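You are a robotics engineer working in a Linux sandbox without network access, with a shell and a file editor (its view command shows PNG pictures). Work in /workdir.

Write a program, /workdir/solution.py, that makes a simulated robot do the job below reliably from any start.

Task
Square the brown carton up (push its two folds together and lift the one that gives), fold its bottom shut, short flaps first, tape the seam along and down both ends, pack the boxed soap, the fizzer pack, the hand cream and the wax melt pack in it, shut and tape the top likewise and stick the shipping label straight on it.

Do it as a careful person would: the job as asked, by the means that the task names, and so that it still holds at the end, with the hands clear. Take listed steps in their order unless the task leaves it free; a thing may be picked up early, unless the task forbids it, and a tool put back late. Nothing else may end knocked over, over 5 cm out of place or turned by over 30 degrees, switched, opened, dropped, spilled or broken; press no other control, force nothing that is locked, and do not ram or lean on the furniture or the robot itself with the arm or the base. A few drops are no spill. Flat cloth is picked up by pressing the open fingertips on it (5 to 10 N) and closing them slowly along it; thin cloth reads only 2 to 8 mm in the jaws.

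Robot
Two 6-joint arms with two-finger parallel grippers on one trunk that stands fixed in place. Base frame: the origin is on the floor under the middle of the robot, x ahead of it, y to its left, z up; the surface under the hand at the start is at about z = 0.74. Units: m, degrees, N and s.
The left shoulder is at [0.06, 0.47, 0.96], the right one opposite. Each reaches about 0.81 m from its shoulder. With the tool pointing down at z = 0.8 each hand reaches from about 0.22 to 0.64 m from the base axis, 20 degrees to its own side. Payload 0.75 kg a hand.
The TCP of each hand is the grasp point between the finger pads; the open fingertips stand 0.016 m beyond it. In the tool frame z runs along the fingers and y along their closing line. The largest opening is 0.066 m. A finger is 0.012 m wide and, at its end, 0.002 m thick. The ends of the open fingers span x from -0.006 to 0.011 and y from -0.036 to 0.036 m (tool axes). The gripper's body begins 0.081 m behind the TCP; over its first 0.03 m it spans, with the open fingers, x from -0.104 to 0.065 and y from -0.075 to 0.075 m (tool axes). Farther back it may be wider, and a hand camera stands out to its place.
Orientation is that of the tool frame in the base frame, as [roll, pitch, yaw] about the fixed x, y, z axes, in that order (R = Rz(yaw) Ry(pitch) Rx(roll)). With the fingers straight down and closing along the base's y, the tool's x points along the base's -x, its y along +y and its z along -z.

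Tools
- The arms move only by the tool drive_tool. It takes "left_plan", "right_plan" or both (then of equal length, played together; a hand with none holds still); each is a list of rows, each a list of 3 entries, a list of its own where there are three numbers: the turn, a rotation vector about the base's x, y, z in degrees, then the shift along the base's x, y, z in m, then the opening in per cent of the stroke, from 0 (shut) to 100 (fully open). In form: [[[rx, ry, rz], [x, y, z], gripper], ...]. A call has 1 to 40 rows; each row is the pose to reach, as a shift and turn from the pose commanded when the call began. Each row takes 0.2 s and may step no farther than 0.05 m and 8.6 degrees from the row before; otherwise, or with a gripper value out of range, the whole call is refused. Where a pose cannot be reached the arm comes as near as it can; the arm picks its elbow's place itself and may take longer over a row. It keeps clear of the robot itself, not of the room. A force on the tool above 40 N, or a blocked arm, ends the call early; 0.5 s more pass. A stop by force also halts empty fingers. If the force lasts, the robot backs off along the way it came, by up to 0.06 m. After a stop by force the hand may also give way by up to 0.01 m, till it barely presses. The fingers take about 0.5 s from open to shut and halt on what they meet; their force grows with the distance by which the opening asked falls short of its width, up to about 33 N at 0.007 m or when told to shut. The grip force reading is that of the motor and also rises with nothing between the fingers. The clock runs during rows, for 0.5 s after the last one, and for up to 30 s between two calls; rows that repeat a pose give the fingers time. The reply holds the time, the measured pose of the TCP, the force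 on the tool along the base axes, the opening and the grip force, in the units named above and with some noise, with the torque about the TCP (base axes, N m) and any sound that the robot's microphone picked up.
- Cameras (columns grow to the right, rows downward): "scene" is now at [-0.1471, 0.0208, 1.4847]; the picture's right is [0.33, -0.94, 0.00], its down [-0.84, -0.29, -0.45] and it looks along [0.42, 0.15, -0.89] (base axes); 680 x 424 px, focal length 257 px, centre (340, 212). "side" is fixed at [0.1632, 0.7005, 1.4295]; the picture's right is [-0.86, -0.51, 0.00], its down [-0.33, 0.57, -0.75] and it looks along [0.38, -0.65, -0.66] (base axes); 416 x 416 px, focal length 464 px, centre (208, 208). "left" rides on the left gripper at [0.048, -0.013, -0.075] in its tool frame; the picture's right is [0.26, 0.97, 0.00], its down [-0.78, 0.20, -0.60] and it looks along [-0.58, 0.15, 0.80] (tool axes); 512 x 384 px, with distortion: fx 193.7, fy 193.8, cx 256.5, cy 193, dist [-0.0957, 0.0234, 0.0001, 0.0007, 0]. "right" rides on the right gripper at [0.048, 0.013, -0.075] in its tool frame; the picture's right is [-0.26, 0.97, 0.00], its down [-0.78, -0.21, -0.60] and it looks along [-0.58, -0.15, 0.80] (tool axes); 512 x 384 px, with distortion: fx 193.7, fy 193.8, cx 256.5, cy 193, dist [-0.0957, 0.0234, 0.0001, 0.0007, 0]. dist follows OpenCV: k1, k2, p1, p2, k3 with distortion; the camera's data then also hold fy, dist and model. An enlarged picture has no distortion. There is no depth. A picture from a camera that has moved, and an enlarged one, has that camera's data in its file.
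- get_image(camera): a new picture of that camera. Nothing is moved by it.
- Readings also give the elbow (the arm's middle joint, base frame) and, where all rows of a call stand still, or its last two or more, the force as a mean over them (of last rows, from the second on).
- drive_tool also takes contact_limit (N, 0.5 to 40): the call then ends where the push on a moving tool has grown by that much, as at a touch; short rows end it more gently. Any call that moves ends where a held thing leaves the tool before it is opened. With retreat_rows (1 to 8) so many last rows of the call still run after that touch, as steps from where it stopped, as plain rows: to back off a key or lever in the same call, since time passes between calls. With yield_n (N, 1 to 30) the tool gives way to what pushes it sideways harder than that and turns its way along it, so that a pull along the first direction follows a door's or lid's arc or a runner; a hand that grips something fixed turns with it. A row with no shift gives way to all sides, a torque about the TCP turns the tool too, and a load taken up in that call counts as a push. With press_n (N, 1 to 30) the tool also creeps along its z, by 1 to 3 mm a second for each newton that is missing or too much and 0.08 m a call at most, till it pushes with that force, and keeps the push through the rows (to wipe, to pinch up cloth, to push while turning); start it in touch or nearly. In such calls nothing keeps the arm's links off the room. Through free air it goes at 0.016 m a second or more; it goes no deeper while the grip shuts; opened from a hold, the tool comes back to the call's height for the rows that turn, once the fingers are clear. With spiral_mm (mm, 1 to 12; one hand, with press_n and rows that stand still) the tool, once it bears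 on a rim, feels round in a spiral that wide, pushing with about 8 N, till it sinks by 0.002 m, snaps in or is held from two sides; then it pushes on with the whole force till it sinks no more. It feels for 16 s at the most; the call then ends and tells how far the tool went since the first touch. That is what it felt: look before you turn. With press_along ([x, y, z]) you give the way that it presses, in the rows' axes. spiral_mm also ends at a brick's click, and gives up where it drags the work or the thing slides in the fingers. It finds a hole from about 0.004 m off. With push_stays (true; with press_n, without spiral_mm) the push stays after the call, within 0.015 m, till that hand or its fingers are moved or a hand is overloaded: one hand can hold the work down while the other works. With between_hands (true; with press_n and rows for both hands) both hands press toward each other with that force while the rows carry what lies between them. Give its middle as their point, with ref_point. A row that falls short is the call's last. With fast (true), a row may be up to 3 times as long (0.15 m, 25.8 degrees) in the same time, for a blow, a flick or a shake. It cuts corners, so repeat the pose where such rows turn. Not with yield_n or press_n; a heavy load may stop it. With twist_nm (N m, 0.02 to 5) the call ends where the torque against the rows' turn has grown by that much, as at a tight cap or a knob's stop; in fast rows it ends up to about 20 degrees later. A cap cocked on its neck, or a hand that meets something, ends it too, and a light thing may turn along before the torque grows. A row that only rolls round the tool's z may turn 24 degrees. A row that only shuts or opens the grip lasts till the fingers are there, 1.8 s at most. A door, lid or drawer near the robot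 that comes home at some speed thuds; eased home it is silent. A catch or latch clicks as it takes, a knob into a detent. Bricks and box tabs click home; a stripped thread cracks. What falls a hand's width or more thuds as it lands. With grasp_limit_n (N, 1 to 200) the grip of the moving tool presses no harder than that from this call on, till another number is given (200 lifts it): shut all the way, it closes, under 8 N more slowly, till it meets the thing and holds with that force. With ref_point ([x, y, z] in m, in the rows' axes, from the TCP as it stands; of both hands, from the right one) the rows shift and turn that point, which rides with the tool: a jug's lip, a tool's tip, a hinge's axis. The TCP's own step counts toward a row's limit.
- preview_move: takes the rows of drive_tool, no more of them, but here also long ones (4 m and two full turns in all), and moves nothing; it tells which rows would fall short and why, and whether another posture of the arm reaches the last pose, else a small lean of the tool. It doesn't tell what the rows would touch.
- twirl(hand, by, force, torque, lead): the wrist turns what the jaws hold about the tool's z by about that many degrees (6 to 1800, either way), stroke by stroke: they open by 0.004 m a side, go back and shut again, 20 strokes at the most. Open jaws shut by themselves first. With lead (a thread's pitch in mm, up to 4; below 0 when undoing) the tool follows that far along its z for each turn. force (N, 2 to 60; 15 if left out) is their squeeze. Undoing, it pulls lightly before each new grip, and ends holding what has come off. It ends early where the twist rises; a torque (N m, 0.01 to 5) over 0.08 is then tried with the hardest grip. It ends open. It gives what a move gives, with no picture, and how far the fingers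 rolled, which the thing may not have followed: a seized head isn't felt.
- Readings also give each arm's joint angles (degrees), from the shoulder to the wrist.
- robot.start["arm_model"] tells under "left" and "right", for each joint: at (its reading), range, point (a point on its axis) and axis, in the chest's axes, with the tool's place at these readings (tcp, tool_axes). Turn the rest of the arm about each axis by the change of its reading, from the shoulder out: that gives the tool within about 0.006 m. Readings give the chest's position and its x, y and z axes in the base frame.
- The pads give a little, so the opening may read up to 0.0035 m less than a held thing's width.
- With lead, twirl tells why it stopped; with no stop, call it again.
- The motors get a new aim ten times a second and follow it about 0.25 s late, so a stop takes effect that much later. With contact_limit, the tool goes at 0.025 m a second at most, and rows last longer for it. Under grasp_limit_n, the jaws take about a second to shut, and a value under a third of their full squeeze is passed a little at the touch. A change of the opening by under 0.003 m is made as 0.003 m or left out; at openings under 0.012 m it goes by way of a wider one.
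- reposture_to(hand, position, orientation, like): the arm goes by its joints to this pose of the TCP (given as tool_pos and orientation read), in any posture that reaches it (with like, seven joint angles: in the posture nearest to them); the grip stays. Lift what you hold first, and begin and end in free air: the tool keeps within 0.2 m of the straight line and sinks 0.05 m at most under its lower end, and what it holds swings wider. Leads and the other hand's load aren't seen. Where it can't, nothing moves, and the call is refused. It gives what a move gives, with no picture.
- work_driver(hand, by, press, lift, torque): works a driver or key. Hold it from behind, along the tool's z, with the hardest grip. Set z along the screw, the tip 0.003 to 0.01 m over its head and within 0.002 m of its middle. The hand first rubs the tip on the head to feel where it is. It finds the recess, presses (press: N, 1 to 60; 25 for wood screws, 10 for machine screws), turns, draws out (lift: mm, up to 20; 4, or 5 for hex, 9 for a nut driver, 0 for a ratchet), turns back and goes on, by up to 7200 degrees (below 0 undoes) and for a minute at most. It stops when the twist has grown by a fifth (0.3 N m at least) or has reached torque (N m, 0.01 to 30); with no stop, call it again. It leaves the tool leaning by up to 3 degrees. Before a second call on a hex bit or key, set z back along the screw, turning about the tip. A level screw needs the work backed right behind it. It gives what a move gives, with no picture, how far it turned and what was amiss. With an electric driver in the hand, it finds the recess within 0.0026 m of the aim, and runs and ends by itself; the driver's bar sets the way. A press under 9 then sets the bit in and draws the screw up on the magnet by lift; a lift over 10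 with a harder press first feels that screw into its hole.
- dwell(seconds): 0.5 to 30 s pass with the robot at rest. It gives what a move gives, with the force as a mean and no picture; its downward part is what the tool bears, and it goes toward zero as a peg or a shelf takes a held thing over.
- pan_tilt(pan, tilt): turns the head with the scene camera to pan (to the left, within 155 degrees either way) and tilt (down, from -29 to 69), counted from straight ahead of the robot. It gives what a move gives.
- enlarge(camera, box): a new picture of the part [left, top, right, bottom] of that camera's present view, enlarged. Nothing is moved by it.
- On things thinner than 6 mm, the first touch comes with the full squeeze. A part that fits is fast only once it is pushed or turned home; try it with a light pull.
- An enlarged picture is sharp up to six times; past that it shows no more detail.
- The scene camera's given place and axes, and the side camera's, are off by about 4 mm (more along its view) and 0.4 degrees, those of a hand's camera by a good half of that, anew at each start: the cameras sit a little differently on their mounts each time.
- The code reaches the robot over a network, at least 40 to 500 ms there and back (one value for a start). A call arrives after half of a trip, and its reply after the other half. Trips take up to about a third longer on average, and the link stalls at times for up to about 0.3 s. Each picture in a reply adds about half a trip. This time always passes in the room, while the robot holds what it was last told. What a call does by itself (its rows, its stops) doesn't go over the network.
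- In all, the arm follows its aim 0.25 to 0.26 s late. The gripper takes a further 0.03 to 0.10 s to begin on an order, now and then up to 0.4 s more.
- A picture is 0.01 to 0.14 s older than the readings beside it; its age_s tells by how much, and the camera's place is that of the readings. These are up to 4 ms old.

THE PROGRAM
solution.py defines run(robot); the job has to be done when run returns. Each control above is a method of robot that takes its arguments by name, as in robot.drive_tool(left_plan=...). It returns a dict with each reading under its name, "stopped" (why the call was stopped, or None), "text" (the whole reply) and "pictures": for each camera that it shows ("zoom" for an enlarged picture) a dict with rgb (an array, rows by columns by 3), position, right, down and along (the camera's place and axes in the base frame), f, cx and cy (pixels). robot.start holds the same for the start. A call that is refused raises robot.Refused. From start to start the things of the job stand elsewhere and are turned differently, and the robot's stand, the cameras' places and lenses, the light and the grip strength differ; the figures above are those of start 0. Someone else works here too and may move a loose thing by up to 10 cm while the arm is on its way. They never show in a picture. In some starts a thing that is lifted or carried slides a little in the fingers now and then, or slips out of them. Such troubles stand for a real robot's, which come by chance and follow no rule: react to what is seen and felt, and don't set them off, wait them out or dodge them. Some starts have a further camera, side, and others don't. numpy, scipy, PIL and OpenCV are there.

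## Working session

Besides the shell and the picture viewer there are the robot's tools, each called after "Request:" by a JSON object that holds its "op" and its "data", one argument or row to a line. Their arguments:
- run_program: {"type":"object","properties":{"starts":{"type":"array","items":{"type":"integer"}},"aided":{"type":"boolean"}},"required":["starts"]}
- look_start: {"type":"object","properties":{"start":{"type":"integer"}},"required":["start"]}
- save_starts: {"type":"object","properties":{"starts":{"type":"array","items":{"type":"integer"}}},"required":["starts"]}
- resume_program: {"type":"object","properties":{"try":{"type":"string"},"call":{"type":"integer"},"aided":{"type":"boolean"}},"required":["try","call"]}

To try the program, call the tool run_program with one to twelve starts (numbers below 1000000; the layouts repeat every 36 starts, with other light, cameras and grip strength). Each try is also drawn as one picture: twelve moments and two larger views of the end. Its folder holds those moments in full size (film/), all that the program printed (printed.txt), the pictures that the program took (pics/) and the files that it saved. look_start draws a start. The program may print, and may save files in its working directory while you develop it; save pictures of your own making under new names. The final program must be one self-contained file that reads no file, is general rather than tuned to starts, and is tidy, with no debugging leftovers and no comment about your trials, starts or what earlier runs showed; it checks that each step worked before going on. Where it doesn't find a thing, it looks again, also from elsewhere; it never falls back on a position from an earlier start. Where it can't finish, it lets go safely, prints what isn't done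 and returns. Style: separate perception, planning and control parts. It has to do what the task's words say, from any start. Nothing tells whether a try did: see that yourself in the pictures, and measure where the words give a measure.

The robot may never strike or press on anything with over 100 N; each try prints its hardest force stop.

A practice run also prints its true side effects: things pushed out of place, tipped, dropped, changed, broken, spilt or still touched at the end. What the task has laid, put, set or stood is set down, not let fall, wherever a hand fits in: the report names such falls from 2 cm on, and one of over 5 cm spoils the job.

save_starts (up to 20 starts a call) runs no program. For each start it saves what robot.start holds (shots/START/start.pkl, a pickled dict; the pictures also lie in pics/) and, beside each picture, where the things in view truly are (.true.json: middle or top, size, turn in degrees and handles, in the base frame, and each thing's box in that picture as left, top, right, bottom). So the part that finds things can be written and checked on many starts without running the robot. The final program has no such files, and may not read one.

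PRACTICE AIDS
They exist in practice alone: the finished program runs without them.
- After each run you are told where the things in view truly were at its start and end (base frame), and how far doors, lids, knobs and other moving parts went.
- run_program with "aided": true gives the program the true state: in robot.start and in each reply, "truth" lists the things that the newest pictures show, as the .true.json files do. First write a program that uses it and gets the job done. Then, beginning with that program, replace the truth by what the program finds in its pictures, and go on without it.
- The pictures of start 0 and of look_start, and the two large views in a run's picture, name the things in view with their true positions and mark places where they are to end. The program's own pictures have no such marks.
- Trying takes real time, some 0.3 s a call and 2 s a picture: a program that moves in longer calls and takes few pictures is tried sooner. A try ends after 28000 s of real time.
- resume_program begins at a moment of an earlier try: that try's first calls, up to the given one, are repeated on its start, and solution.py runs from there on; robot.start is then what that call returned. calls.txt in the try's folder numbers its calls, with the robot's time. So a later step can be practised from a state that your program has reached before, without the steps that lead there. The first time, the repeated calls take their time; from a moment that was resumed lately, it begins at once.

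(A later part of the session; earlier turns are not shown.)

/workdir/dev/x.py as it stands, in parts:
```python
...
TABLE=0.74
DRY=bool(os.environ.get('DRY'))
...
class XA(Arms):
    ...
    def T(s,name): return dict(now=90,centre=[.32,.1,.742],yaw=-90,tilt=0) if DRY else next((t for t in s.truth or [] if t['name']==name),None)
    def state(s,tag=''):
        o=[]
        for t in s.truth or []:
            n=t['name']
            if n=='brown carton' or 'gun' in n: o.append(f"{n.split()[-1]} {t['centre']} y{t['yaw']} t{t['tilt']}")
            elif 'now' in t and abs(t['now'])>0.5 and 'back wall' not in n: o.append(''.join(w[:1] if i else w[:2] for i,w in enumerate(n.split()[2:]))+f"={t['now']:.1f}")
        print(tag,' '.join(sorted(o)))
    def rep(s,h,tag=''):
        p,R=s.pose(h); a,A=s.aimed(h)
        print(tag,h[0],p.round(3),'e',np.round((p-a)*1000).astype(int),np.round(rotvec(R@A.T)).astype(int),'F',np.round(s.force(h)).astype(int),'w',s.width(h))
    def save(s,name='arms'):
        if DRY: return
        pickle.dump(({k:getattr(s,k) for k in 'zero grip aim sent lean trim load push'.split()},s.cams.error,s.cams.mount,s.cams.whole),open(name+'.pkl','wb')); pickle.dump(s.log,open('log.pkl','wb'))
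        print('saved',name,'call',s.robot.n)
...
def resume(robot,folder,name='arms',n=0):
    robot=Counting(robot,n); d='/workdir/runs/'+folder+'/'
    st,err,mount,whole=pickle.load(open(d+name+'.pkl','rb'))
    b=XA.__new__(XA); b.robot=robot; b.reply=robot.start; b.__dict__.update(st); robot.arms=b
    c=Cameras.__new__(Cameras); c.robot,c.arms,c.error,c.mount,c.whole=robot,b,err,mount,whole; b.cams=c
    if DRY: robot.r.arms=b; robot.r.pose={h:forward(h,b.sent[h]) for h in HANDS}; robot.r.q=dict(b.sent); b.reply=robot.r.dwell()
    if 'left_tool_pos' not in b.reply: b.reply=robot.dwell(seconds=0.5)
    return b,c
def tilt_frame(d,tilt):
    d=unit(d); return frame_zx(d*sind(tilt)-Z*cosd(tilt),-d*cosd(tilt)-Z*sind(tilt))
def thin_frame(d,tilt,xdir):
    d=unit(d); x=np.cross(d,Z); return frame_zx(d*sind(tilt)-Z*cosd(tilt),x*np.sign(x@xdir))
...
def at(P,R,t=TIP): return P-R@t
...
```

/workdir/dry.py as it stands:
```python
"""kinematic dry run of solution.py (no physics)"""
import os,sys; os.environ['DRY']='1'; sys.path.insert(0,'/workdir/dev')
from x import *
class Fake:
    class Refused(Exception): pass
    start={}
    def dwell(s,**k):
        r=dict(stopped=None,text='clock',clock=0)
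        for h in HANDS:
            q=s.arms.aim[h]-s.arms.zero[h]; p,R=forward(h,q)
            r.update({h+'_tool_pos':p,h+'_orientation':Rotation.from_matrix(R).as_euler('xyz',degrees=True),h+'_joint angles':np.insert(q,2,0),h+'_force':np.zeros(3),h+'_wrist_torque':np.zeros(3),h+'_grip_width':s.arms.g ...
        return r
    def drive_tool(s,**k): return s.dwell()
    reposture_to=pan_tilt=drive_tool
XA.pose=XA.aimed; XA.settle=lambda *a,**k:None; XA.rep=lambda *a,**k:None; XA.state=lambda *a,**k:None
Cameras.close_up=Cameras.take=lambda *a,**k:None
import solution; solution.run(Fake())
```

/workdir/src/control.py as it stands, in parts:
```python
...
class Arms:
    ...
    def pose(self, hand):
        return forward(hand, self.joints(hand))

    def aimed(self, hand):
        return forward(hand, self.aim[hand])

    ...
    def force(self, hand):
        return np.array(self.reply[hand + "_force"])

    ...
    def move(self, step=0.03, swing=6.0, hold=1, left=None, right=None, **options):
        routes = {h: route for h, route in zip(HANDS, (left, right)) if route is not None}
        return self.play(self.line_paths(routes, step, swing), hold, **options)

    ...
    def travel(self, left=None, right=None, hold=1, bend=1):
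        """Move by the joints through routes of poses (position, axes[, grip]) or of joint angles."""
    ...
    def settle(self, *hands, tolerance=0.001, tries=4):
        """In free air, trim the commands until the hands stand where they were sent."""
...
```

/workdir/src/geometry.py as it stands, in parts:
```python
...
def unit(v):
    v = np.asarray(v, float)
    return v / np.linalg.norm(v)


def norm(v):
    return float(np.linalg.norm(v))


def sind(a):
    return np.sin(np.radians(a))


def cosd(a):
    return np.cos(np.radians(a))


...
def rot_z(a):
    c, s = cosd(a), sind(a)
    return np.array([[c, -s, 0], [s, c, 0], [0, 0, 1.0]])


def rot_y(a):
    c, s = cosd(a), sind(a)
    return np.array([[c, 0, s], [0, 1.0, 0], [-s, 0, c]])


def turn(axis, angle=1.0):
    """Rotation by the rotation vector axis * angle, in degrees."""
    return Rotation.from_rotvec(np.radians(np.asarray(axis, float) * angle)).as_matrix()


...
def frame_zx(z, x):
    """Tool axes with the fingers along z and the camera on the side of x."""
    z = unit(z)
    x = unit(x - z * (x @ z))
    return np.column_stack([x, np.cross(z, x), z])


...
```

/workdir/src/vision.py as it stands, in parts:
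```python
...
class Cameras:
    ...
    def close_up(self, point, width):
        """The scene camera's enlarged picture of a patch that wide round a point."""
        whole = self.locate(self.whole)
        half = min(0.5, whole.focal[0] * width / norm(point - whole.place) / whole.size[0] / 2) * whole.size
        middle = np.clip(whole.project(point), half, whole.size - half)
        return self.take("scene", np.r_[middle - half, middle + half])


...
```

```bash
cd /workdir
cat > solution.py <<'E'
import sys; sys.path.insert(0,'/workdir/dev')
from x import *
def run(robot):
    b,c=resume(robot,'039_start2','arms',107)
    M0=np.array([.324,.080,TABLE+.0785]); my=.075
    def row(phi,ph,x,clear,back=0,g=0,psi=20,s=1):
        M=np.array([x,my,TABLE+clear+.128*sind(phi)+.0785*cosd(phi)])
        H=M+rot_y(phi)@np.array([-.0505,0,.0765]); A=rot_y(ph)
        z=A@rot_z(-psi)@X
        return (H+A@np.array([-.0635,0,0])-back*z,frame_zx(z,s*Y),g)
    def look(tag):
        c.close_up(M0+.05*Z,.6); b.state(tag); b.rep('left')
        t=b.T('brown carton left bottom flap'); u=b.T('brown carton left top flap')
        if t and u and not DRY: d=np.array(u['centre'])-t['centre']; print('   phi',np.degrees(np.arctan2(-d[2],d[0])).round(1),'M',(np.array(u['centre'])+t['centre'])/2)
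    p,R=b.aimed('left'); p2,R2=b.aimed('right'); b.move(left=[(p+.17*Z,R)],right=[(p2+.02*Z-.2*Y,R2)])
    r=row(0,15,.324,-.008,.045,100); b.travel(left=[(r[0]+.06*Z+.12*Y,r[1],100)]); print(b.aim['left'].round())
    b.move(left=[(r[0]+.06*Z,r[1]),r]); b.settle('left'); look('before')
    b.move(left=[row(0,15,.324,-.008,0,100)],step=.01); look('in'); b.move(left=[row(0,15,.324,-.004,0,0)],hold=4); look('pinch')
    sag=lambda f:250*(.0505*cosd(f)-.0765*sind(f))
    xs=lambda f:np.interp(f,[0,45,90],[.324,.345,.31])
    b.move(left=[row(f,15,xs(f),f/2000) for f in(5,10,15,21)],step=.01); look(21)
    b.move(left=[row(f,f-sag(f),xs(f),.015) for f in range(25,56,5)]); look(55)
    b.move(left=[row(f,f-sag(f),xs(f),.015) for f in range(60,91,5)]); look(90)
    b.move(left=[row(90,90-sag(90),.31,0),row(90,90,.31,0)],step=.005,swing=3); look('down')
    b.move(left=[row(90,90,.31,0,0,60)],hold=3); b.move(left=[row(90,90,.31,0,.05,60)]); look('free')
    b.save()
E
python3 dry.py | tail -5; sed -i 's/psi=20,s=1/psi=20,s=-1/' solution.py; python3 dry.py | tail -5
```

```text
[110.  -6. 150. -82.  78.  58.]
[ 110.   -6.  150.  -82.   78. -122.]
  WARN left margin -2 jump 353 sing 43 q [ 59.   5.  93. -13.  52. 149.]
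```

```bash
cd /workdir; sed -i 's/psi=20,s=-1/psi=25,s=1/' solution.py; python3 dry.py | tail -5
```

```text
[110. -10. 154. -87.  76.  60.]
```

Request:
{"op": "resume_program", "data": {
  "try": "039_start2",
  "call": 107,
  "aided": true
}}

```text
start 2: the program ran to its end; ended at 235 s after 22 calls; force stops 0; side effects: none; picture: runs/045_start2/film.png
truly, at the start (base frame, m): brown carton middle [0.343, 0.183, 0.742], turned -87.0 degrees; boxed soap middle [0.705, 0.406, 0.763], turned 171.0 degrees; brown carton inside top [0.298, 0.18, 0.818], turned -87.0 degrees; fizzer pack middle [0.603, 0.423, 0.767], turned 171.0 degrees; hand cream middle [0.69, 0.325, 0.764], turned 171.0 degrees; wax melt pack middle [0.587, 0.344, 0.761], turned 171.0 degrees; shipping label middle [0.366, -0.224, 0.815], turned -88.0 degrees; pink rosette middle [0.488, 0.524, 0.786], turned -90.0 degrees; brown carton back bottom flap middle [0.262, 0.028, 0.751], turned to 0.0 degrees (shut 90.0, open 0.0); brown carton back wall middle [0.351, 0.033, 0.751], turned to 178.0 degrees (shut 90.0, open 0.0); hat box price card middle [0.562, 0.52, 0.783], turned -90.0 degrees; brown carton back top flap middle [0.44, 0.038, 0.751], turned to 0.0 degrees (shut 90.0, open 0.0); brown carton front bottom flap middle [0.254, 0.178, 0.742], turned to 0.0 degrees (shut 90.0, open 0.0); brown carton left bottom flap middle [0.256, 0.213, 0.748], turned to 0.0 degrees (shut 90.0, open 0.0); greeting card pick middle [0.628, 0.522, 0.805], turned -90.0 degrees; brown carton left wall middle [0.341, 0.218, 0.748], turned to 2.0 degrees (shut 90.0, open 0.0)
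truly, at the end (base frame, m): brown carton middle [0.204, 0.081, 0.866], turned -85.0 degrees; boxed soap middle [0.705, 0.406, 0.763], turned 171.0 degrees; brown carton inside top [0.281, 0.088, 0.911], turned -85.0 degrees; fizzer pack middle [0.603, 0.423, 0.767], turned 171.0 degrees; hand cream middle [0.69, 0.325, 0.764], turned 171.0 degrees; wax melt pack middle [0.587, 0.344, 0.761], turned 171.0 degrees; shipping label middle [0.366, -0.224, 0.815], turned -88.0 degrees; brown carton back bottom flap middle [0.358, 0.08, 0.955], turned to -0.5 degrees (shut 90.0, open 0.0); brown carton back wall middle [0.358, 0.08, 0.866], turned to 95.9 degrees (shut 90.0, open 0.0); brown carton left bottom flap middle [0.271, 0.192, 0.951], turned to 0.0 degrees (shut 90.0, open 0.0); brown carton right bottom flap middle [0.291, -0.031, 0.951], turned to -0.0 degrees (shut 90.0, open 0.0); brown carton front bottom flap middle [0.204, 0.081, 0.955], turned to 0.2 degrees (shut 90.0, open 0.0); brown carton right wall middle [0.291, -0.031, 0.866], turned to 84.1 degrees (shut 90.0, open 0.0); brown carton left wall middle [0.271, 0.192, 0.866], turned to 84.1 degrees (shut 90.0, open 0.0); label feeder middle [0.392, -0.222, 0.777], turned -88.0 degrees; brown carton back top flap middle [0.357, 0.08, 0.778], turned to 1.7 degrees (shut 90.0, open 0.0)
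truly, parts that move: brown carton back bottom flap turns from 90 (shut) to 0 (open) degrees: 0 at the start, -8.6 to 8.3 on the way, -0.5 at the end; brown carton back wall turns from 90 (shut) to 0 (open) degrees: 178 at the start, 94.8 to 178 on the way, 95.9 at the end; brown carton back top flap turns from 90 (shut) to 0 (open) degrees: 0 at the start, 0 to 4.8 on the way, 1.7 at the end; brown carton front bottom flap turns from 90 (shut) to 0 (open) degrees: 0 at the start, 0 to 0.2 on the way, 0.2 at the end; brown carton left bottom flap turns from 90 (shut) to 0 (open) degrees: 0 at the start, 0 to 0 on the way, 0 at the end; brown carton left wall turns from 90 (shut) to 0 (open) degrees: 2 at the start, 2 to 85.2 on the way, 84.1 at the end; brown carton right wall turns from 90 (shut) to 0 (open) degrees: 85.2 at the start, 84.1 to 85.2 on the way, 84.1 at the end; brown carton right bottom flap turns from 90 (shut) to 0 (open) degrees: -0 at the start, -0 to -0 on the way, -0 at the end
[110. -10. 154. -87.  76.  60.]
before carton [0.324, 0.086, 0.742] y-91.0 t0 lew=85.2 riw=85.2
 l [0.172 0.094 0.914] e [-1  0  0] [0 0 0] F [ 0 -1  2] w 0.0656
in carton [0.324, 0.086, 0.742] y-91.0 t0 lew=85.2 riw=85.2
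 l [0.209 0.074 0.903] e [-3 -1  0] [0 0 0] F [0 3 2] w 0.0656
pinch babf=-8.6 carton [0.324, 0.086, 0.742] y-91.0 t0 lew=84.8 riw=84.8
 l [0.21  0.073 0.909] e [-2 -2  2] [ 0 -1  0] F [ 2  0 -2] w 0.0032
21 carton [0.32, 0.09, 0.793] y-90.0 t16 lew=84.5 riw=84.5
 l [0.25  0.075 0.974] e [-2  0 -1] [0 0 0] F [ 0  1 -5] w 0.0025
55 carton [0.249, 0.094, 0.862] y-90.0 t63 lew=84.5 riw=84.5
 l [0.339 0.076 1.043] e [-4  1 -4] [1 0 0] F [-2  5 -3] w 0.0025
90 babf=-2.2 carton [0.212, 0.095, 0.914] y-91.0 t106 lew=84.5 riw=84.5
 l [0.404 0.076 0.992] e [-3  1 -2] [ 1  0 -1] F [-6  5 -2] w 0.0025
down babf=8.3 batf=4.8 carton [0.213, 0.097, 0.894] y-92.0 t102 lew=84.3 riw=84.3
 l [0.384 0.075 0.988] e [-3  0  6] [ 0  0 -1] F [ 4 -3  4] w 0.0027
free batf=1.7 carton [0.204, 0.081, 0.866] y-85.0 t90 lew=84.1 riw=84.1
 l [0.383 0.095 1.024] e [-4 -1 -3] [ 1  0 -1] F [-1  0 -2] w 0.0398
saved arms call 129
```

```bash
cd /workdir
cat >> dev/x.py <<'E'
def box_pose(b):
    """centre of the walls, unit vector to the left along the long walls, unit vector along the end walls"""
    if DRY: return np.array([.32,.075,.866]),Y,X
    L,R=b.T('brown carton left wall'),b.T('brown carton right wall')
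    if L is None or R is None: L,R=b.T('brown carton left bottom flap'),b.T('brown carton right bottom flap'); k='pivot'
    else: k='centre'
    l=unit(np.array(L[k])-R[k]); return (np.array(L[k])+R[k])/2,l,np.cross(l,Z)
E
cat > solution.py <<'E'
import sys; sys.path.insert(0,'/workdir/dev')
from x import *
def run(robot):
    b,c=resume(robot,'039_start2','arms',107)
    M0=np.array([.324,.080,TABLE+.0785]); my=.075
    def row(phi,ph,x,clear,back=0,g=0,psi=25,s=1):
        M=np.array([x,my,TABLE+clear+.129*sind(phi)+.0785*cosd(phi)])
        H=M+rot_y(phi)@np.array([-.0505,0,.0765]); A=rot_y(ph)
        z=A@rot_z(-psi)@X
        return (H+A@np.array([-.0635,0,0])-back*z,frame_zx(z,s*Y),g)
    def look(tag):
        c.close_up(M0+.08*Z,.6); b.state(tag)
    p,R=b.aimed('left'); p2,R2=b.aimed('right'); b.move(left=[(p+.17*Z,R)],right=[(p2+.02*Z-.2*Y,R2)])
    r=row(0,12,.324,-.006,.045,100); b.travel(left=[(r[0]+.06*Z+.12*Y,r[1],100)])
    b.move(left=[(r[0]+.06*Z,r[1]),r]); b.settle('left')
    b.move(left=[row(0,12,.324,-.006,0,100)],step=.01); b.move(left=[row(0,12,.324,-.006,0,0)],hold=4); look('pinch')
    xs=lambda f:np.interp(f,[0,45,90],[.324,.345,.32])
    b.move(left=[row(f,max(f,12),xs(f),min(.012,f/1000)) for f in range(5,91,5)]); look(90)
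    b.move(left=[row(90,90,.32,0)],step=.004,swing=3); look('down'); b.rep('left')
    b.move(left=[row(90,90,.32,0,0,60)],hold=3); b.move(left=[row(90,90,.32,0,.05,60)]); look('free')
    for t in b.truth or []:
        if 'flap' in t['name']: print(t['name'][13:],t['centre'],t['pivot'],t['handles'])
    b.save('inverted')
    M,l,w=box_pose(b); print(M,l); RIM=.9165
    T=np.array([.0015,0,.016])
    def push(a,r=.052,off=0,F=0):
        o={}
        for h in HANDS:
            d=-SIDE[h]*l; u=sind(a)*d+cosd(a)*Z; n=-cosd(a)*d+sind(a)*Z
            R=rot_y(-np.interp(a,[0,90,120],[5,10,18]))@thin_frame(d,np.interp(a,[0,90,130],[27,22,16]),-X)
            o[h]=(at(np.r_[M[:2],RIM]+.012*w-.11*d+r*u+(.0055+off)*n,R,T),R,0,-F*n)
        return o
    def go(rows,**k): return b.move(**{h:[r[h] for r in rows] for h in HANDS},**k)
    r=push(0,.11,.04); p,R=b.aimed('left'); b.move(left=[(p+.15*Y+.02*Z,R)]); b.travel(left=[r['left']],right=[r['right']])
    go([push(0,off=.015)]); b.settle(*HANDS)
    for a in(15,30,60,90):
        go([push(t) for t in range(a-30 if a>30 else a-15,a+1,5)],step=.005,hold=2); look(a); b.rep('left'); b.rep('right')
    go([push(t) for t in range(85,0,-5)],step=.008,hold=2); look('back')
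    b.save()
E
python3 dry.py | tail -5
```

```text
[0.32  0.075 0.866] [0. 1. 0.]
```

Request:
{"op": "resume_program", "data": {
  "try": "039_start2",
  "call": 107,
  "aided": true
}}

```text
start 2: the program ran to its end; ended at 251 s after 29 calls; force stops 0; side effects: none; picture: runs/046_start2/film.png
truly, at the start (base frame, m): brown carton middle [0.343, 0.183, 0.742], turned -87.0 degrees; boxed soap middle [0.705, 0.406, 0.763], turned 171.0 degrees; brown carton inside top [0.298, 0.18, 0.818], turned -87.0 degrees; fizzer pack middle [0.603, 0.423, 0.767], turned 171.0 degrees; hand cream middle [0.69, 0.325, 0.764], turned 171.0 degrees; wax melt pack middle [0.587, 0.344, 0.761], turned 171.0 degrees; shipping label middle [0.366, -0.224, 0.815], turned -88.0 degrees; pink rosette middle [0.488, 0.524, 0.786], turned -90.0 degrees; brown carton back bottom flap middle [0.262, 0.028, 0.751], turned to 0.0 degrees (shut 90.0, open 0.0); brown carton back wall middle [0.351, 0.033, 0.751], turned to 178.0 degrees (shut 90.0, open 0.0); hat box price card middle [0.562, 0.52, 0.783], turned -90.0 degrees; brown carton back top flap middle [0.44, 0.038, 0.751], turned to 0.0 degrees (shut 90.0, open 0.0); brown carton front bottom flap middle [0.254, 0.178, 0.742], turned to 0.0 degrees (shut 90.0, open 0.0); brown carton left bottom flap middle [0.256, 0.213, 0.748], turned to 0.0 degrees (shut 90.0, open 0.0); greeting card pick middle [0.628, 0.522, 0.805], turned -90.0 degrees; brown carton left wall middle [0.341, 0.218, 0.748], turned to 2.0 degrees (shut 90.0, open 0.0)
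truly, at the end (base frame, m): brown carton middle [0.236, 0.087, 0.866], turned -90.0 degrees; boxed soap middle [0.705, 0.406, 0.763], turned 171.0 degrees; brown carton inside top [0.313, 0.087, 0.911], turned -90.0 degrees; fizzer pack middle [0.603, 0.423, 0.767], turned 171.0 degrees; hand cream middle [0.69, 0.325, 0.764], turned 171.0 degrees; wax melt pack middle [0.587, 0.344, 0.761], turned 171.0 degrees; shipping label middle [0.366, -0.224, 0.815], turned -88.0 degrees; brown carton right bottom flap middle [0.314, -0.006, 0.943], turned to 38.9 degrees (shut 90.0, open 0.0); brown carton left bottom flap middle [0.311, 0.17, 0.942], turned to 40.0 degrees (shut 90.0, open 0.0); brown carton right wall middle [0.312, -0.03, 0.866], turned to 86.6 degrees (shut 90.0, open 0.0); brown carton left wall middle [0.313, 0.194, 0.866], turned to 86.6 degrees (shut 90.0, open 0.0); brown carton back bottom flap middle [0.39, 0.078, 0.955], turned to -1.5 degrees (shut 90.0, open 0.0); brown carton front bottom flap middle [0.235, 0.087, 0.955], turned to -1.5 degrees (shut 90.0, open 0.0); brown carton back wall middle [0.389, 0.078, 0.866], turned to 93.4 degrees (shut 90.0, open 0.0); brown carton right top flap middle [0.312, -0.03, 0.782], turned to -0.0 degrees (shut 90.0, open 0.0); brown carton left top flap middle [0.313, 0.194, 0.782], turned to 0.0 degrees (shut 90.0, open 0.0)
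truly, parts that move: brown carton back bottom flap turns from 90 (shut) to 0 (open) degrees: 0 at the start, -6.2 to 0.5 on the way, -1.5 at the end; brown carton back wall turns from 90 (shut) to 0 (open) degrees: 178 at the start, 92.8 to 178 on the way, 93.4 at the end; brown carton back top flap turns from 90 (shut) to 0 (open) degrees: 0 at the start, 0 to 0.3 on the way, 0.3 at the end; brown carton front bottom flap turns from 90 (shut) to 0 (open) degrees: 0 at the start, -1.9 to 0.2 on the way, -1.5 at the end; brown carton left bottom flap turns from 90 (shut) to 0 (open) degrees: 0 at the start, 0 to 79.2 on the way, 40 at the end; brown carton left wall turns from 90 (shut) to 0 (open) degrees: 2 at the start, 2 to 87.2 on the way, 86.6 at the end; brown carton right wall turns from 90 (shut) to 0 (open) degrees: 85.2 at the start, 83.9 to 87.2 on the way, 86.6 at the end; brown carton right bottom flap turns from 90 (shut) to 0 (open) degrees: -0 at the start, -0 to 77.2 on the way, 38.9 at the end
pinch babf=-6.2 carton [0.324, 0.086, 0.742] y-91.0 t0 lew=84.6 riw=84.6
90 babf=-1.1 carton [0.235, 0.095, 0.868] y-90.0 t89 lew=84.4 riw=84.4
down carton [0.237, 0.094, 0.868] y-90.0 t90 lew=83.9 riw=83.9
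 l [0.398 0.075 0.992] e [2 0 9] [ 0 -1  0] F [ 1  1 10] w 0.0025
free carton [0.236, 0.094, 0.866] y-90.0 t90 lew=83.9 riw=83.9
back bottom flap [0.388, 0.078, 0.955] [0.389, 0.078, 0.917] [[0.388, 0.042, 0.985]]
left bottom flap [0.313, 0.198, 0.951] [0.313, 0.198, 0.913] [[0.337, 0.195, 0.981]]
right bottom flap [0.311, -0.026, 0.951] [0.311, -0.026, 0.913] [[0.288, -0.023, 0.981]]
front bottom flap [0.236, 0.094, 0.955] [0.236, 0.094, 0.917] [[0.236, 0.13, 0.985]]
back top flap [0.388, 0.078, 0.778] [0.389, 0.078, 0.816] [[0.388, 0.078, 0.748]]
saved inverted call 121
[0.3125 0.086  0.866 ] [0.0045 1.     0.    ]
15 carton [0.237, 0.091, 0.866] y-89.0 t90 lebf=8.4 lew=84.3 ribf=8.8 riw=84.3
 l [0.325 0.198 0.982] e [ 0  3 -1] [0 0 0] F [-3  6  0] w 0.0
 r [ 0.33  -0.028  0.983] e [ 6 -5  1] [ 0  0 -1] F [-2 -7  0] w 0.0
30 carton [0.239, 0.09, 0.866] y-89.0 t90 lebf=20.0 lew=84.4 ribf=21.2 riw=84.4
 l [0.327 0.187 0.978] e [ 2  6 -1] [0 0 0] F [-3  7  2] w 0.0
 r [ 0.333 -0.016  0.98 ] e [ 9 -7  2] [ 0  0 -1] F [-3 -9  0] w 0.0
60 babf=-1.6 carton [0.24, 0.088, 0.866] y-89.0 t90 frbf=-1.9 lebf=50.9 lew=85.3 ribf=48.9 riw=85.3
 l [0.327 0.164 0.963] e [2 4 1] [0 0 0] F [-3  6  2] w 0.0
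 r [0.334 0.006 0.966] e [11 -6  4] [ 0  0 -1] F [-2 -8  2] w 0.0
90 babf=-1.5 carton [0.239, 0.087, 0.866] y-90.0 t90 frbf=-1.6 lebf=79.2 lew=87.2 ribf=77.2 riw=87.2
 l [0.328 0.151 0.941] e [4 1 5] [0 0 0] F [1 2 6] w 0.0
 r [0.332 0.019 0.943] e [ 9 -3  6] [ 1 -1 -1] F [2 0 5] w 0.0
back babf=-1.5 carton [0.236, 0.087, 0.866] y-90.0 t90 frbf=-1.5 lebf=40.0 lew=86.6 ribf=38.9 riw=86.6
saved arms call 136
```

```bash
cd /workdir
cat > solution.py <<'E'
import sys; sys.path.insert(0,'/workdir/dev')
from x import *
def run(robot):
    b,c=resume(robot,'046_start2','inverted',121)
    M,l,w=np.array([.3125,.086,.866]),Y,X; RIM=.913
    def look(tag):
        c.close_up(M+.03*Z,.5); b.state(tag)
    T=np.array([.0015,0,.016])
    def push(a,r=.052,off=0,F=0):
        o={}
        for h in HANDS:
            d=-SIDE[h]*l; u=sind(a)*d+cosd(a)*Z; n=-cosd(a)*d+sind(a)*Z
            R=rot_y(-np.interp(a,[0,90,120],[5,10,18]))@thin_frame(d,np.interp(a,[0,90,130],[27,22,16]),-X)
            o[h]=(at(np.r_[M[:2],RIM]+.012*w-.112*d+r*u+(.003+off)*n,R,T),R,0,-F*n)
        return o
    def go(rows,**k): return b.move(**{h:[r[h] for r in rows] for h in HANDS},**k)
    r=push(0,.11,.04); p,R=b.aimed('left'); b.move(left=[(p+.15*Y+.02*Z,R)]); b.travel(left=[r['left']],right=[r['right']])
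    go([push(0,off=.015)]); b.settle(*HANDS)
    F=lambda t:np.interp(t,[0,40],[1,5])
    go([push(t,F=F(t)) for t in range(0,91,5)],step=.006,hold=2); look(90)
    for a,e in((95,110),(115,130)):
        go([push(t,F=F(t)) for t in range(a,e+1,5)],step=.005,hold=2); look(e); b.rep('left'); b.rep('right')
    go([push(t) for t in range(125,64,-10)],step=.008,hold=2); look('back')
    go([push(65,off=.06),push(20,.12,.06)]); look('free'); b.save('short')
    M,l,w=box_pose(b); RIM=.917
    def push(a,r=.055,off=0,F=0):
        o={}
        for h in HANDS:
            d=-SIDE[h]*w; u=sind(a)*d+cosd(a)*Z; n=-cosd(a)*d+sind(a)*Z
            R=turn(np.cross(-Z,d),np.interp(a,[0,90],[25,5]))@tilt_frame(-SIDE[h]*l,35)
            o[h]=(at(np.r_[M[:2],RIM]-.0765*d+r*u+(.003+off)*n,R,T),R,0,-F*n)
        return o
    r=push(0,.11,.03); b.travel(left=[r['left']],right=[r['right']])
    go([push(0,off=.015)]); b.settle(*HANDS)
    F=lambda t:np.interp(t,[0,40],[1,7])
    for a,e in((0,30),(35,60),(65,90)):
        go([push(t,F=F(t)) for t in range(a,e+1,5)],step=.005,hold=2); look(e); b.rep('left'); b.rep('right')
    go([push(t) for t in range(85,29,-10)],step=.008,hold=2); go([push(30,.1,.04)]); look('back')
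    b.save()
E
python3 dry.py | tail -5
```

```text
(no output)
```

Request:
{"op": "resume_program", "data": {
  "try": "046_start2",
  "call": 121,
  "aided": true
}}

```text
start 2: the program ran to its end; ended at 281 s after 31 calls; force stops 1, the hardest at 40 N; side effects: order carton back bottom is still touched; order carton front bottom is still touched; picture: runs/047_start2/film.png
truly, at the start (base frame, m): brown carton middle [0.343, 0.183, 0.742], turned -87.0 degrees; boxed soap middle [0.705, 0.406, 0.763], turned 171.0 degrees; brown carton inside top [0.298, 0.18, 0.818], turned -87.0 degrees; fizzer pack middle [0.603, 0.423, 0.767], turned 171.0 degrees; hand cream middle [0.69, 0.325, 0.764], turned 171.0 degrees; wax melt pack middle [0.587, 0.344, 0.761], turned 171.0 degrees; shipping label middle [0.366, -0.224, 0.815], turned -88.0 degrees; pink rosette middle [0.488, 0.524, 0.786], turned -90.0 degrees; brown carton back bottom flap middle [0.262, 0.028, 0.751], turned to 0.0 degrees (shut 90.0, open 0.0); brown carton back wall middle [0.351, 0.033, 0.751], turned to 178.0 degrees (shut 90.0, open 0.0); hat box price card middle [0.562, 0.52, 0.783], turned -90.0 degrees; brown carton back top flap middle [0.44, 0.038, 0.751], turned to 0.0 degrees (shut 90.0, open 0.0); brown carton front bottom flap middle [0.254, 0.178, 0.742], turned to 0.0 degrees (shut 90.0, open 0.0); brown carton left bottom flap middle [0.256, 0.213, 0.748], turned to 0.0 degrees (shut 90.0, open 0.0); greeting card pick middle [0.628, 0.522, 0.805], turned -90.0 degrees; brown carton left wall middle [0.341, 0.218, 0.748], turned to 2.0 degrees (shut 90.0, open 0.0)
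truly, at the end (base frame, m): brown carton middle [0.218, 0.074, 0.932], turned -81.0 degrees; boxed soap middle [0.705, 0.406, 0.763], turned 171.0 degrees; fizzer pack middle [0.603, 0.423, 0.767], turned 171.0 degrees; hand cream middle [0.69, 0.325, 0.764], turned 171.0 degrees; wax melt pack middle [0.587, 0.344, 0.761], turned 171.0 degrees; shipping label middle [0.366, -0.224, 0.815], turned -88.0 degrees; brown carton back bottom flap middle [0.368, 0.088, 1.013], turned to 10.5 degrees (shut 90.0, open 0.0); brown carton front bottom flap middle [0.23, 0.067, 1.019], turned to 9.7 degrees (shut 90.0, open 0.0); brown carton left bottom flap middle [0.286, 0.154, 0.992], turned to 75.2 degrees (shut 90.0, open 0.0); brown carton back wall middle [0.37, 0.098, 0.925], turned to 90.1 degrees (shut 90.0, open 0.0); brown carton right bottom flap middle [0.308, 0.007, 0.977], turned to 75.0 degrees (shut 90.0, open 0.0); brown carton left wall middle [0.277, 0.196, 0.94], turned to 89.9 degrees (shut 90.0, open 0.0); brown carton right wall middle [0.311, -0.024, 0.917], turned to 89.9 degrees (shut 90.0, open 0.0); brown carton back top flap middle [0.366, 0.106, 0.837], turned to -1.4 degrees (shut 90.0, open 0.0); brown carton front top flap middle [0.214, 0.082, 0.843], turned to 1.3 degrees (shut 90.0, open 0.0); brown carton left top flap middle [0.273, 0.204, 0.855], turned to 0.0 degrees (shut 90.0, open 0.0)
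truly, parts that move: brown carton back bottom flap turns from 90 (shut) to 0 (open) degrees: 0 at the start, -6.2 to 10.8 on the way, 10.5 at the end; brown carton back wall turns from 90 (shut) to 0 (open) degrees: 178 at the start, 90.1 to 178 on the way, 90.1 at the end; brown carton back top flap turns from 90 (shut) to 0 (open) degrees: 0 at the start, -1.7 to 0.3 on the way, -1.4 at the end; brown carton front bottom flap turns from 90 (shut) to 0 (open) degrees: 0 at the start, -4.1 to 10.9 on the way, 9.7 at the end; brown carton left bottom flap turns from 90 (shut) to 0 (open) degrees: 0 at the start, 0 to 139.1 on the way, 75.2 at the end; brown carton left wall turns from 90 (shut) to 0 (open) degrees: 2 at the start, 2 to 89.9 on the way, 89.9 at the end; brown carton right wall turns from 90 (shut) to 0 (open) degrees: 85.2 at the start, 83.9 to 89.9 on the way, 89.9 at the end; brown carton right bottom flap turns from 90 (shut) to 0 (open) degrees: -0 at the start, -0 to 137.3 on the way, 75 at the end
90 babf=-1.5 carton [0.236, 0.088, 0.866] y-91.0 t90 frbf=-1.5 lebf=99.7 lew=87.4 ribf=98.1 riw=87.4
110 babf=-1.5 carton [0.234, 0.088, 0.866] y-91.0 t90 frbf=-4.1 lebf=121.0 lew=87.4 ribf=120.1 riw=87.4
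 l [0.324 0.157 0.908] e [ 2  3 -5] [0 1 1] F [ 3 -1  6] w 0.0
 r [0.323 0.017 0.904] e [ 1 -2 -9] [-1  1  0] F [1 2 6] w 0.0
130 babf=-1.4 carton [0.231, 0.089, 0.866] y-91.0 t90 frbf=-4.0 lebf=139.1 lew=87.4 ribf=137.3 riw=87.4
 l [0.326 0.164 0.894] e [ 5  3 -3] [0 1 1] F [ 2 -3 10] w 0.0
 r [0.322 0.01  0.89 ] e [ 1 -2 -7] [-1  1 -1] F [0 2 4] w 0.0
back babf=-1.4 carton [0.227, 0.088, 0.866] y-90.0 t90 frbf=-1.5 lebf=75.2 lew=87.4 ribf=73.3 riw=87.4
free babf=-1.4 carton [0.227, 0.088, 0.866] y-90.0 t90 frbf=-1.5 lebf=75.2 lew=87.4 ribf=73.3 riw=87.4
saved short call 138
30 babf=10.0 carton [0.221, 0.089, 0.866] y-88.0 t90 frbf=10.4 frtf=2.7 lebf=75.1 lew=89.9 ribf=74.0 riw=89.9
 l [0.383 0.109 0.986] e [23 16  7] [-1 -2  3] F [17  0  6] w 0.0
 r [0.227 0.083 0.985] e [-21   7   5] [0 0 2] F [-14 -10   6] w 0.0
60 babf=10.8 batf=-1.7 carton [0.219, 0.09, 0.866] y-87.0 t90 frbf=10.9 frtf=4.8 lebf=75.2 lew=89.9 ribf=74.6 riw=89.9
 l [0.382 0.114 0.988] e [44 21 27] [-3 -4  6] F [25  0 22] w 0.0
 r [0.222 0.095 0.978] e [-50  18  18] [2 0 5] F [-21 -17  19] w 0.0
  TEXT ['stopped in row 4 (left hand): the force on the tool passed its limit at 40 N (the readings are from after the ']
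90 babf=8.2 carton [0.22, 0.091, 0.866] y-85.0 t90 frbf=8.4 frtf=2.5 lebf=75.1 lew=89.4 ribf=74.5 riw=89.4
 l [0.385 0.117 0.99 ] e [0 0 0] [0 0 0] F [-2  3 -1] w 0.0
 r [0.216 0.1   0.975] e [0 0 0] [0 0 0] F [-2  0  1] w 0.0
back babf=10.5 batf=-1.4 carton [0.218, 0.074, 0.932] y-81.0 t92 frbf=9.7 frtf=1.3 lebf=75.2 lew=89.9 ribf=75.0 riw=89.9
saved arms call 152
```

```bash
cd /workdir
cat > dev/cloud.py <<'E'
from x import *
def boxpts(x,y,z,s=.006):
    g=[np.linspace(a,b,max(2,int((b-a)/s)+2)) for a,b in(x,y,z)]
    P=np.stack(np.meshgrid(*g),-1).reshape(-1,3); lo,hi=np.array([x,y,z]).T
    return P[((P==lo)|(P==hi)).any(1)]
BODY=np.vstack([boxpts((-.024,.017),(-.077,.077),(-.1,-.072)),boxpts((0,.065),(-.022,.022),(-.1,-.07)),boxpts((-.105,0),(-.028,.028),(-.14,-.095)),boxpts((-.03,.03),(-.035,.035),(-.22,-.1),.01)])
def fingers(w):
    P=[]
    for z in np.linspace(.016,-.06,14):
        f=(.016-z)/.076
        for s in(1,-1):
            for x in np.linspace(-.006-.021*f,.011+.017*f,5):
                for y in(0,.002+.02*f): P.append([x,s*(w/2+y),z])
    return np.array(P)
def sdist(P,c,R,half):
    d=np.abs((P-c)@R)-half; return np.linalg.norm(np.maximum(d,0),axis=-1)+np.minimum(d.max(-1),0)
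E
cat > /tmp/a.py <<'E'
import sys; sys.path.insert(0,'/workdir/dev')
from cloud import *
import itertools
T=np.array([.0025,0,.016]); F=fingers(0); F=F[F[:,2]<-.004]
def ev(a,r,spin,tilt,lean,dx):
    d=-Y; u=sind(a)*d+cosd(a)*Z; n=-cosd(a)*d+sind(a)*Z; H=np.array([0,.11,0])
    R=rot_y(-lean)@thin_frame(d,tilt,-X)@rot_z(spin); p=at(H+dx*X+r*u+.005*n,R,T)
    B=p+BODY@R.T; Fi=p+F@R.T; A=np.vstack([B,Fi])
    long=min(sdist(A,np.array([s*.0765,0,-.01]),np.eye(3),np.array([.002,.11,.09])).min() for s in(1,-1))
    flap=sdist(A,H+.0375*u+.002*n,np.column_stack([X,u,np.cross(X,u)]),np.array([.072,.0375,.002])).min()
    return long,B[:,1].min(),flap
for r in(.05,.04):
  for a in(90,120,140,155):
    best=[]
    for spin,tilt,lean,dx in itertools.product(range(-60,61,30),range(-10,31,10),range(-10,31,10),(-.01,0,.01,.02,.03)):
        e=ev(a,r,spin,tilt,lean,dx); best.append((min(e[0],e[1],e[2]*3),spin,tilt,lean,dx,np.round(np.array(e)*1000)))
    best.sort(key=lambda b:-b[0]); print(r,a,[b[1:] for b in best[:2]],[b[1:] for b in best if b[1]==0][0])
E
python3 /tmp/a.py
```

```text
0.05 90 [(0, 30, 10, 0.03, array([26., 37., 15.])), (-60, 30, 20, 0.03, array([21., 47., 12.]))] (0, 30, 10, 0.03, array([26., 37., 15.]))
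0.05 120 [(30, 20, 10, 0.02, array([13., 19.,  4.])), (30, 20, 10, 0.03, array([14., 19.,  4.]))] (0, 20, 10, 0.02, array([11., 22.,  7.]))
0.05 140 [(0, 10, 20, 0.03, array([ 5., 13.,  2.])), (-30, 10, 20, 0.03, array([ 4., 17.,  1.]))] (0, 10, 20, 0.03, array([ 5., 13.,  2.]))
0.05 155 [(0, 0, 20, 0.03, array([6., 7., 1.])), (0, 0, 10, 0.01, array([1., 7., 2.]))] (0, 0, 20, 0.03, array([6., 7., 1.]))
0.04 90 [(0, 20, 10, 0.03, array([27., 28., 18.])), (0, 30, 10, 0.03, array([27., 47., 15.]))] (0, 20, 10, 0.03, array([27., 28., 18.]))
0.04 120 [(0, 20, 10, 0.03, array([17., 31.,  7.])), (0, 20, 10, 0.02, array([14., 31.,  7.]))] (0, 20, 10, 0.03, array([17., 31.,  7.]))
0.04 140 [(0, 10, 10, 0.02, array([11., 20.,  4.])), (0, 10, 10, 0.03, array([ 9., 20.,  4.]))] (0, 10, 10, 0.02, array([11., 20.,  4.]))
0.04 155 [(0, 0, 10, 0.02, array([ 8., 12.,  2.])), (0, 0, 10, 0.03, array([ 7., 12.,  2.]))] (0, 0, 10, 0.02, array([ 8., 12.,  2.]))
```

```bash
cd /workdir; cat > solution.py <<'E'
import sys; sys.path.insert(0,'/workdir/dev')
from x import *
def run(robot):
    b,c=resume(robot,'046_start2','inverted',121)
    M,l,w=np.array([.3125,.086,.866]),Y,X; RIM=.913
    def look(tag):
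        c.close_up(M+.03*Z,.5); b.state(tag)
    T=np.array([.0025,0,.016])
    def push(a,r=None,off=0,F=0):
        o={}; r=r or np.interp(a,[40,110],[.055,.042])
        for h in HANDS:
            d=-SIDE[h]*l; u=sind(a)*d+cosd(a)*Z; n=-cosd(a)*d+sind(a)*Z
            R=rot_y(-np.interp(a,[0,90],[5,12]))@thin_frame(d,np.interp(a,[0,90,120,140,155,170],[27,22,18,9,1,-7]),-X)
            o[h]=(at(np.r_[M[:2],RIM]+.022*w-.112*d+r*u+(.003+off)*n,R,T),R,0,-F*n)
        return o
    def go(rows,**k): return b.move(**{h:[r[h] for r in rows] for h in HANDS},**k)
    def felt():
        for h in HANDS:
            p,R=b.pose(h); v=p+R@T-(np.r_[M[:2],RIM]+SIDE[h]*.112*l); print('   ',h,'%.0f r %.0f'%(np.degrees(np.arctan2(-SIDE[h]*v@l,v[2])),1000*np.hypot(v@l,v[2])),b.force(h),end='')
        print()
    r=push(0,.11,.04); p,R=b.aimed('left'); b.move(left=[(p+.15*Y+.02*Z,R)]); b.travel(left=[r['left']],right=[r['right']])
    go([push(0,off=.015)]); b.settle(*HANDS)
    F=lambda t:np.interp(t,[0,40],[1,4])
    go([push(t,F=F(t)) for t in range(0,91,5)],step=.006,hold=2); look(90); felt()
    for e in(145,):
        go([push(t,F=F(t)) for t in range(95,e+1,5)],step=.005,hold=2); look(e); felt()
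        go([push(t) for t in range(e-5,74,-10)],step=.008,hold=2); look('back')
    go([push(75,off=.06),push(20,.12,.06)]); look('free'); b.save('short')
    M,l,w=box_pose(b); RIM=.917
    if not DRY and min(b.T('brown carton %s bottom flap'%s)['now'] for s in HANDS)<83: return
    def push(a,r=.055,off=0,F=0):
        o={}
        for h in HANDS:
            d=-SIDE[h]*w; u=sind(a)*d+cosd(a)*Z; n=-cosd(a)*d+sind(a)*Z
            R=turn(np.cross(-Z,d),np.interp(a,[0,90],[25,5]))@tilt_frame(-SIDE[h]*l,35)
            o[h]=(at(np.r_[M[:2],RIM]-.0765*d+r*u+(.003+off)*n,R,T),R,0,-F*n)
        return o
    r=push(0,.11,.03); b.travel(left=[r['left']],right=[r['right']])
    go([push(0,off=.015)]); b.settle(*HANDS)
    F=lambda t:np.interp(t,[0,40],[1,5])
    for a,e in((0,30),(35,60),(65,90)):
        go([push(t,F=F(t)) for t in range(a,e+1,5)],step=.005,hold=2); look(e); b.rep('left'); b.rep('right')
        if norm(b.pose('left')[0]-b.aimed('left')[0])>.018: return
    b.save('held')
    go([push(t) for t in range(85,29,-10)],step=.008,hold=2); go([push(30,.1,.04)]); look('back')
    b.save()
E
python3 dry.py | tail -5
```

```text
    left 86 r 46 [0. 0. 0.]    right 86 r 46 [0. 0. 0.]
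    left 141 r 42 [0. 0. 0.]    right 141 r 42 [0. 0. 0.]
```

Request:
{"op": "resume_program", "data": {
  "try": "046_start2",
  "call": 121,
  "aided": true
}}

```text
start 2: the program ran to its end; ended at 255 s after 15 calls; force stops 0; side effects: none; picture: runs/048_start2/film.png
truly, at the start (base frame, m): brown carton middle [0.343, 0.183, 0.742], turned -87.0 degrees; boxed soap middle [0.705, 0.406, 0.763], turned 171.0 degrees; brown carton inside top [0.298, 0.18, 0.818], turned -87.0 degrees; fizzer pack middle [0.603, 0.423, 0.767], turned 171.0 degrees; hand cream middle [0.69, 0.325, 0.764], turned 171.0 degrees; wax melt pack middle [0.587, 0.344, 0.761], turned 171.0 degrees; shipping label middle [0.366, -0.224, 0.815], turned -88.0 degrees; pink rosette middle [0.488, 0.524, 0.786], turned -90.0 degrees; brown carton back bottom flap middle [0.262, 0.028, 0.751], turned to 0.0 degrees (shut 90.0, open 0.0); brown carton back wall middle [0.351, 0.033, 0.751], turned to 178.0 degrees (shut 90.0, open 0.0); hat box price card middle [0.562, 0.52, 0.783], turned -90.0 degrees; brown carton back top flap middle [0.44, 0.038, 0.751], turned to 0.0 degrees (shut 90.0, open 0.0); brown carton front bottom flap middle [0.254, 0.178, 0.742], turned to 0.0 degrees (shut 90.0, open 0.0); brown carton left bottom flap middle [0.256, 0.213, 0.748], turned to 0.0 degrees (shut 90.0, open 0.0); greeting card pick middle [0.628, 0.522, 0.805], turned -90.0 degrees; brown carton left wall middle [0.341, 0.218, 0.748], turned to 2.0 degrees (shut 90.0, open 0.0)
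truly, at the end (base frame, m): brown carton middle [0.236, 0.09, 0.866], turned -91.0 degrees; boxed soap middle [0.705, 0.406, 0.763], turned 171.0 degrees; brown carton inside top [0.313, 0.088, 0.911], turned -91.0 degrees; fizzer pack middle [0.603, 0.423, 0.767], turned 171.0 degrees; hand cream middle [0.69, 0.325, 0.764], turned 171.0 degrees; wax melt pack middle [0.587, 0.344, 0.761], turned 171.0 degrees; shipping label middle [0.366, -0.224, 0.815], turned -88.0 degrees; brown carton left bottom flap middle [0.313, 0.159, 0.921], turned to 78.8 degrees (shut 90.0, open 0.0); brown carton right bottom flap middle [0.313, 0.011, 0.921], turned to 78.4 degrees (shut 90.0, open 0.0); brown carton back bottom flap middle [0.391, 0.08, 0.955], turned to -1.5 degrees (shut 90.0, open 0.0); brown carton front bottom flap middle [0.235, 0.09, 0.955], turned to -1.5 degrees (shut 90.0, open 0.0); brown carton left wall middle [0.316, 0.197, 0.866], turned to 87.4 degrees (shut 90.0, open 0.0); brown carton right wall middle [0.31, -0.027, 0.866], turned to 87.4 degrees (shut 90.0, open 0.0); brown carton back wall middle [0.39, 0.08, 0.866], turned to 92.6 degrees (shut 90.0, open 0.0); brown carton left top flap middle [0.316, 0.197, 0.782], turned to 0.0 degrees (shut 90.0, open 0.0); brown carton right top flap middle [0.31, -0.027, 0.782], turned to -0.0 degrees (shut 90.0, open 0.0)
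truly, parts that move: brown carton back bottom flap turns from 90 (shut) to 0 (open) degrees: 0 at the start, -1.5 to 0.5 on the way, -1.5 at the end; brown carton back wall turns from 90 (shut) to 0 (open) degrees: 178 at the start, 92.6 to 178 on the way, 92.6 at the end; brown carton back top flap turns from 90 (shut) to 0 (open) degrees: 0 at the start, 0 to 0.3 on the way, 0.3 at the end; brown carton front bottom flap turns from 90 (shut) to 0 (open) degrees: 0 at the start, -1.5 to 0.2 on the way, -1.5 at the end; brown carton left bottom flap turns from 90 (shut) to 0 (open) degrees: 0 at the start, 0 to 148 on the way, 78.8 at the end; brown carton left wall turns from 90 (shut) to 0 (open) degrees: 2 at the start, 2 to 87.4 on the way, 87.4 at the end; brown carton right bottom flap turns from 90 (shut) to 0 (open) degrees: -0 at the start, -0 to 146.7 on the way, 78.4 at the end; brown carton right wall turns from 90 (shut) to 0 (open) degrees: 83.9 at the start, 83.9 to 87.4 on the way, 87.4 at the end
90 babf=-1.5 carton [0.236, 0.09, 0.866] y-91.0 t90 frbf=-1.5 lebf=88.4 lew=87.4 ribf=90.9 riw=87.4
    left 83 r 50 [ 1.1 -2.1  5.6]    right 87 r 46 [1.9 1.9 5.8]
145 babf=-1.5 carton [0.237, 0.09, 0.866] y-91.0 t90 frbf=-1.5 lebf=148.0 lew=87.4 ribf=146.7 riw=87.4
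    left 140 r 41 [-1.4  0.1  2.5]    right 142 r 42 [-2.  -2.9  2.4]
back babf=-1.5 carton [0.236, 0.09, 0.866] y-91.0 t90 frbf=-1.5 lebf=78.8 lew=87.4 ribf=79.4 riw=87.4
free babf=-1.5 carton [0.236, 0.09, 0.866] y-91.0 t90 frbf=-1.5 lebf=78.8 lew=87.4 ribf=78.4 riw=87.4
saved short call 136
```

```bash
cd /workdir
python3 - <<'E'
s=open('solution.py').read()
s=s.replace("'046_start2','inverted',121","'048_start2','short',136").replace("[.3125,.086,.866]","[.313,.085,.866]")
a=s.index("    r=push(0,.11,.04)"); e=s.index("    go([push(75,off=.06)")
s=s[:a]+'''    F=lambda t:4
    go([push(75,off=.06),push(75,off=.003)])
    for e,wait in((145,15),(145,0),(160,0),(170,0)):
        go([push(t,F=F(t)) for t in range(80,e+1,5)],step=.005,hold=2)
        if wait: b.reply=b.robot.dwell(seconds=wait)
        look(e); felt()
        go([push(t) for t in range(e-5,74,-10)],step=.008,hold=2); look('back')
'''+s[e:]
open('solution.py','w').write(s)
E
python3 dry.py | tail -5
```

```text
    left 141 r 42 [0. 0. 0.]    right 141 r 42 [0. 0. 0.]
    left 141 r 42 [0. 0. 0.]    right 141 r 42 [0. 0. 0.]
    left 156 r 42 [0. 0. 0.]    right 156 r 42 [0. 0. 0.]
    left 166 r 42 [0. 0. 0.]    right 166 r 42 [0. 0. 0.]
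```

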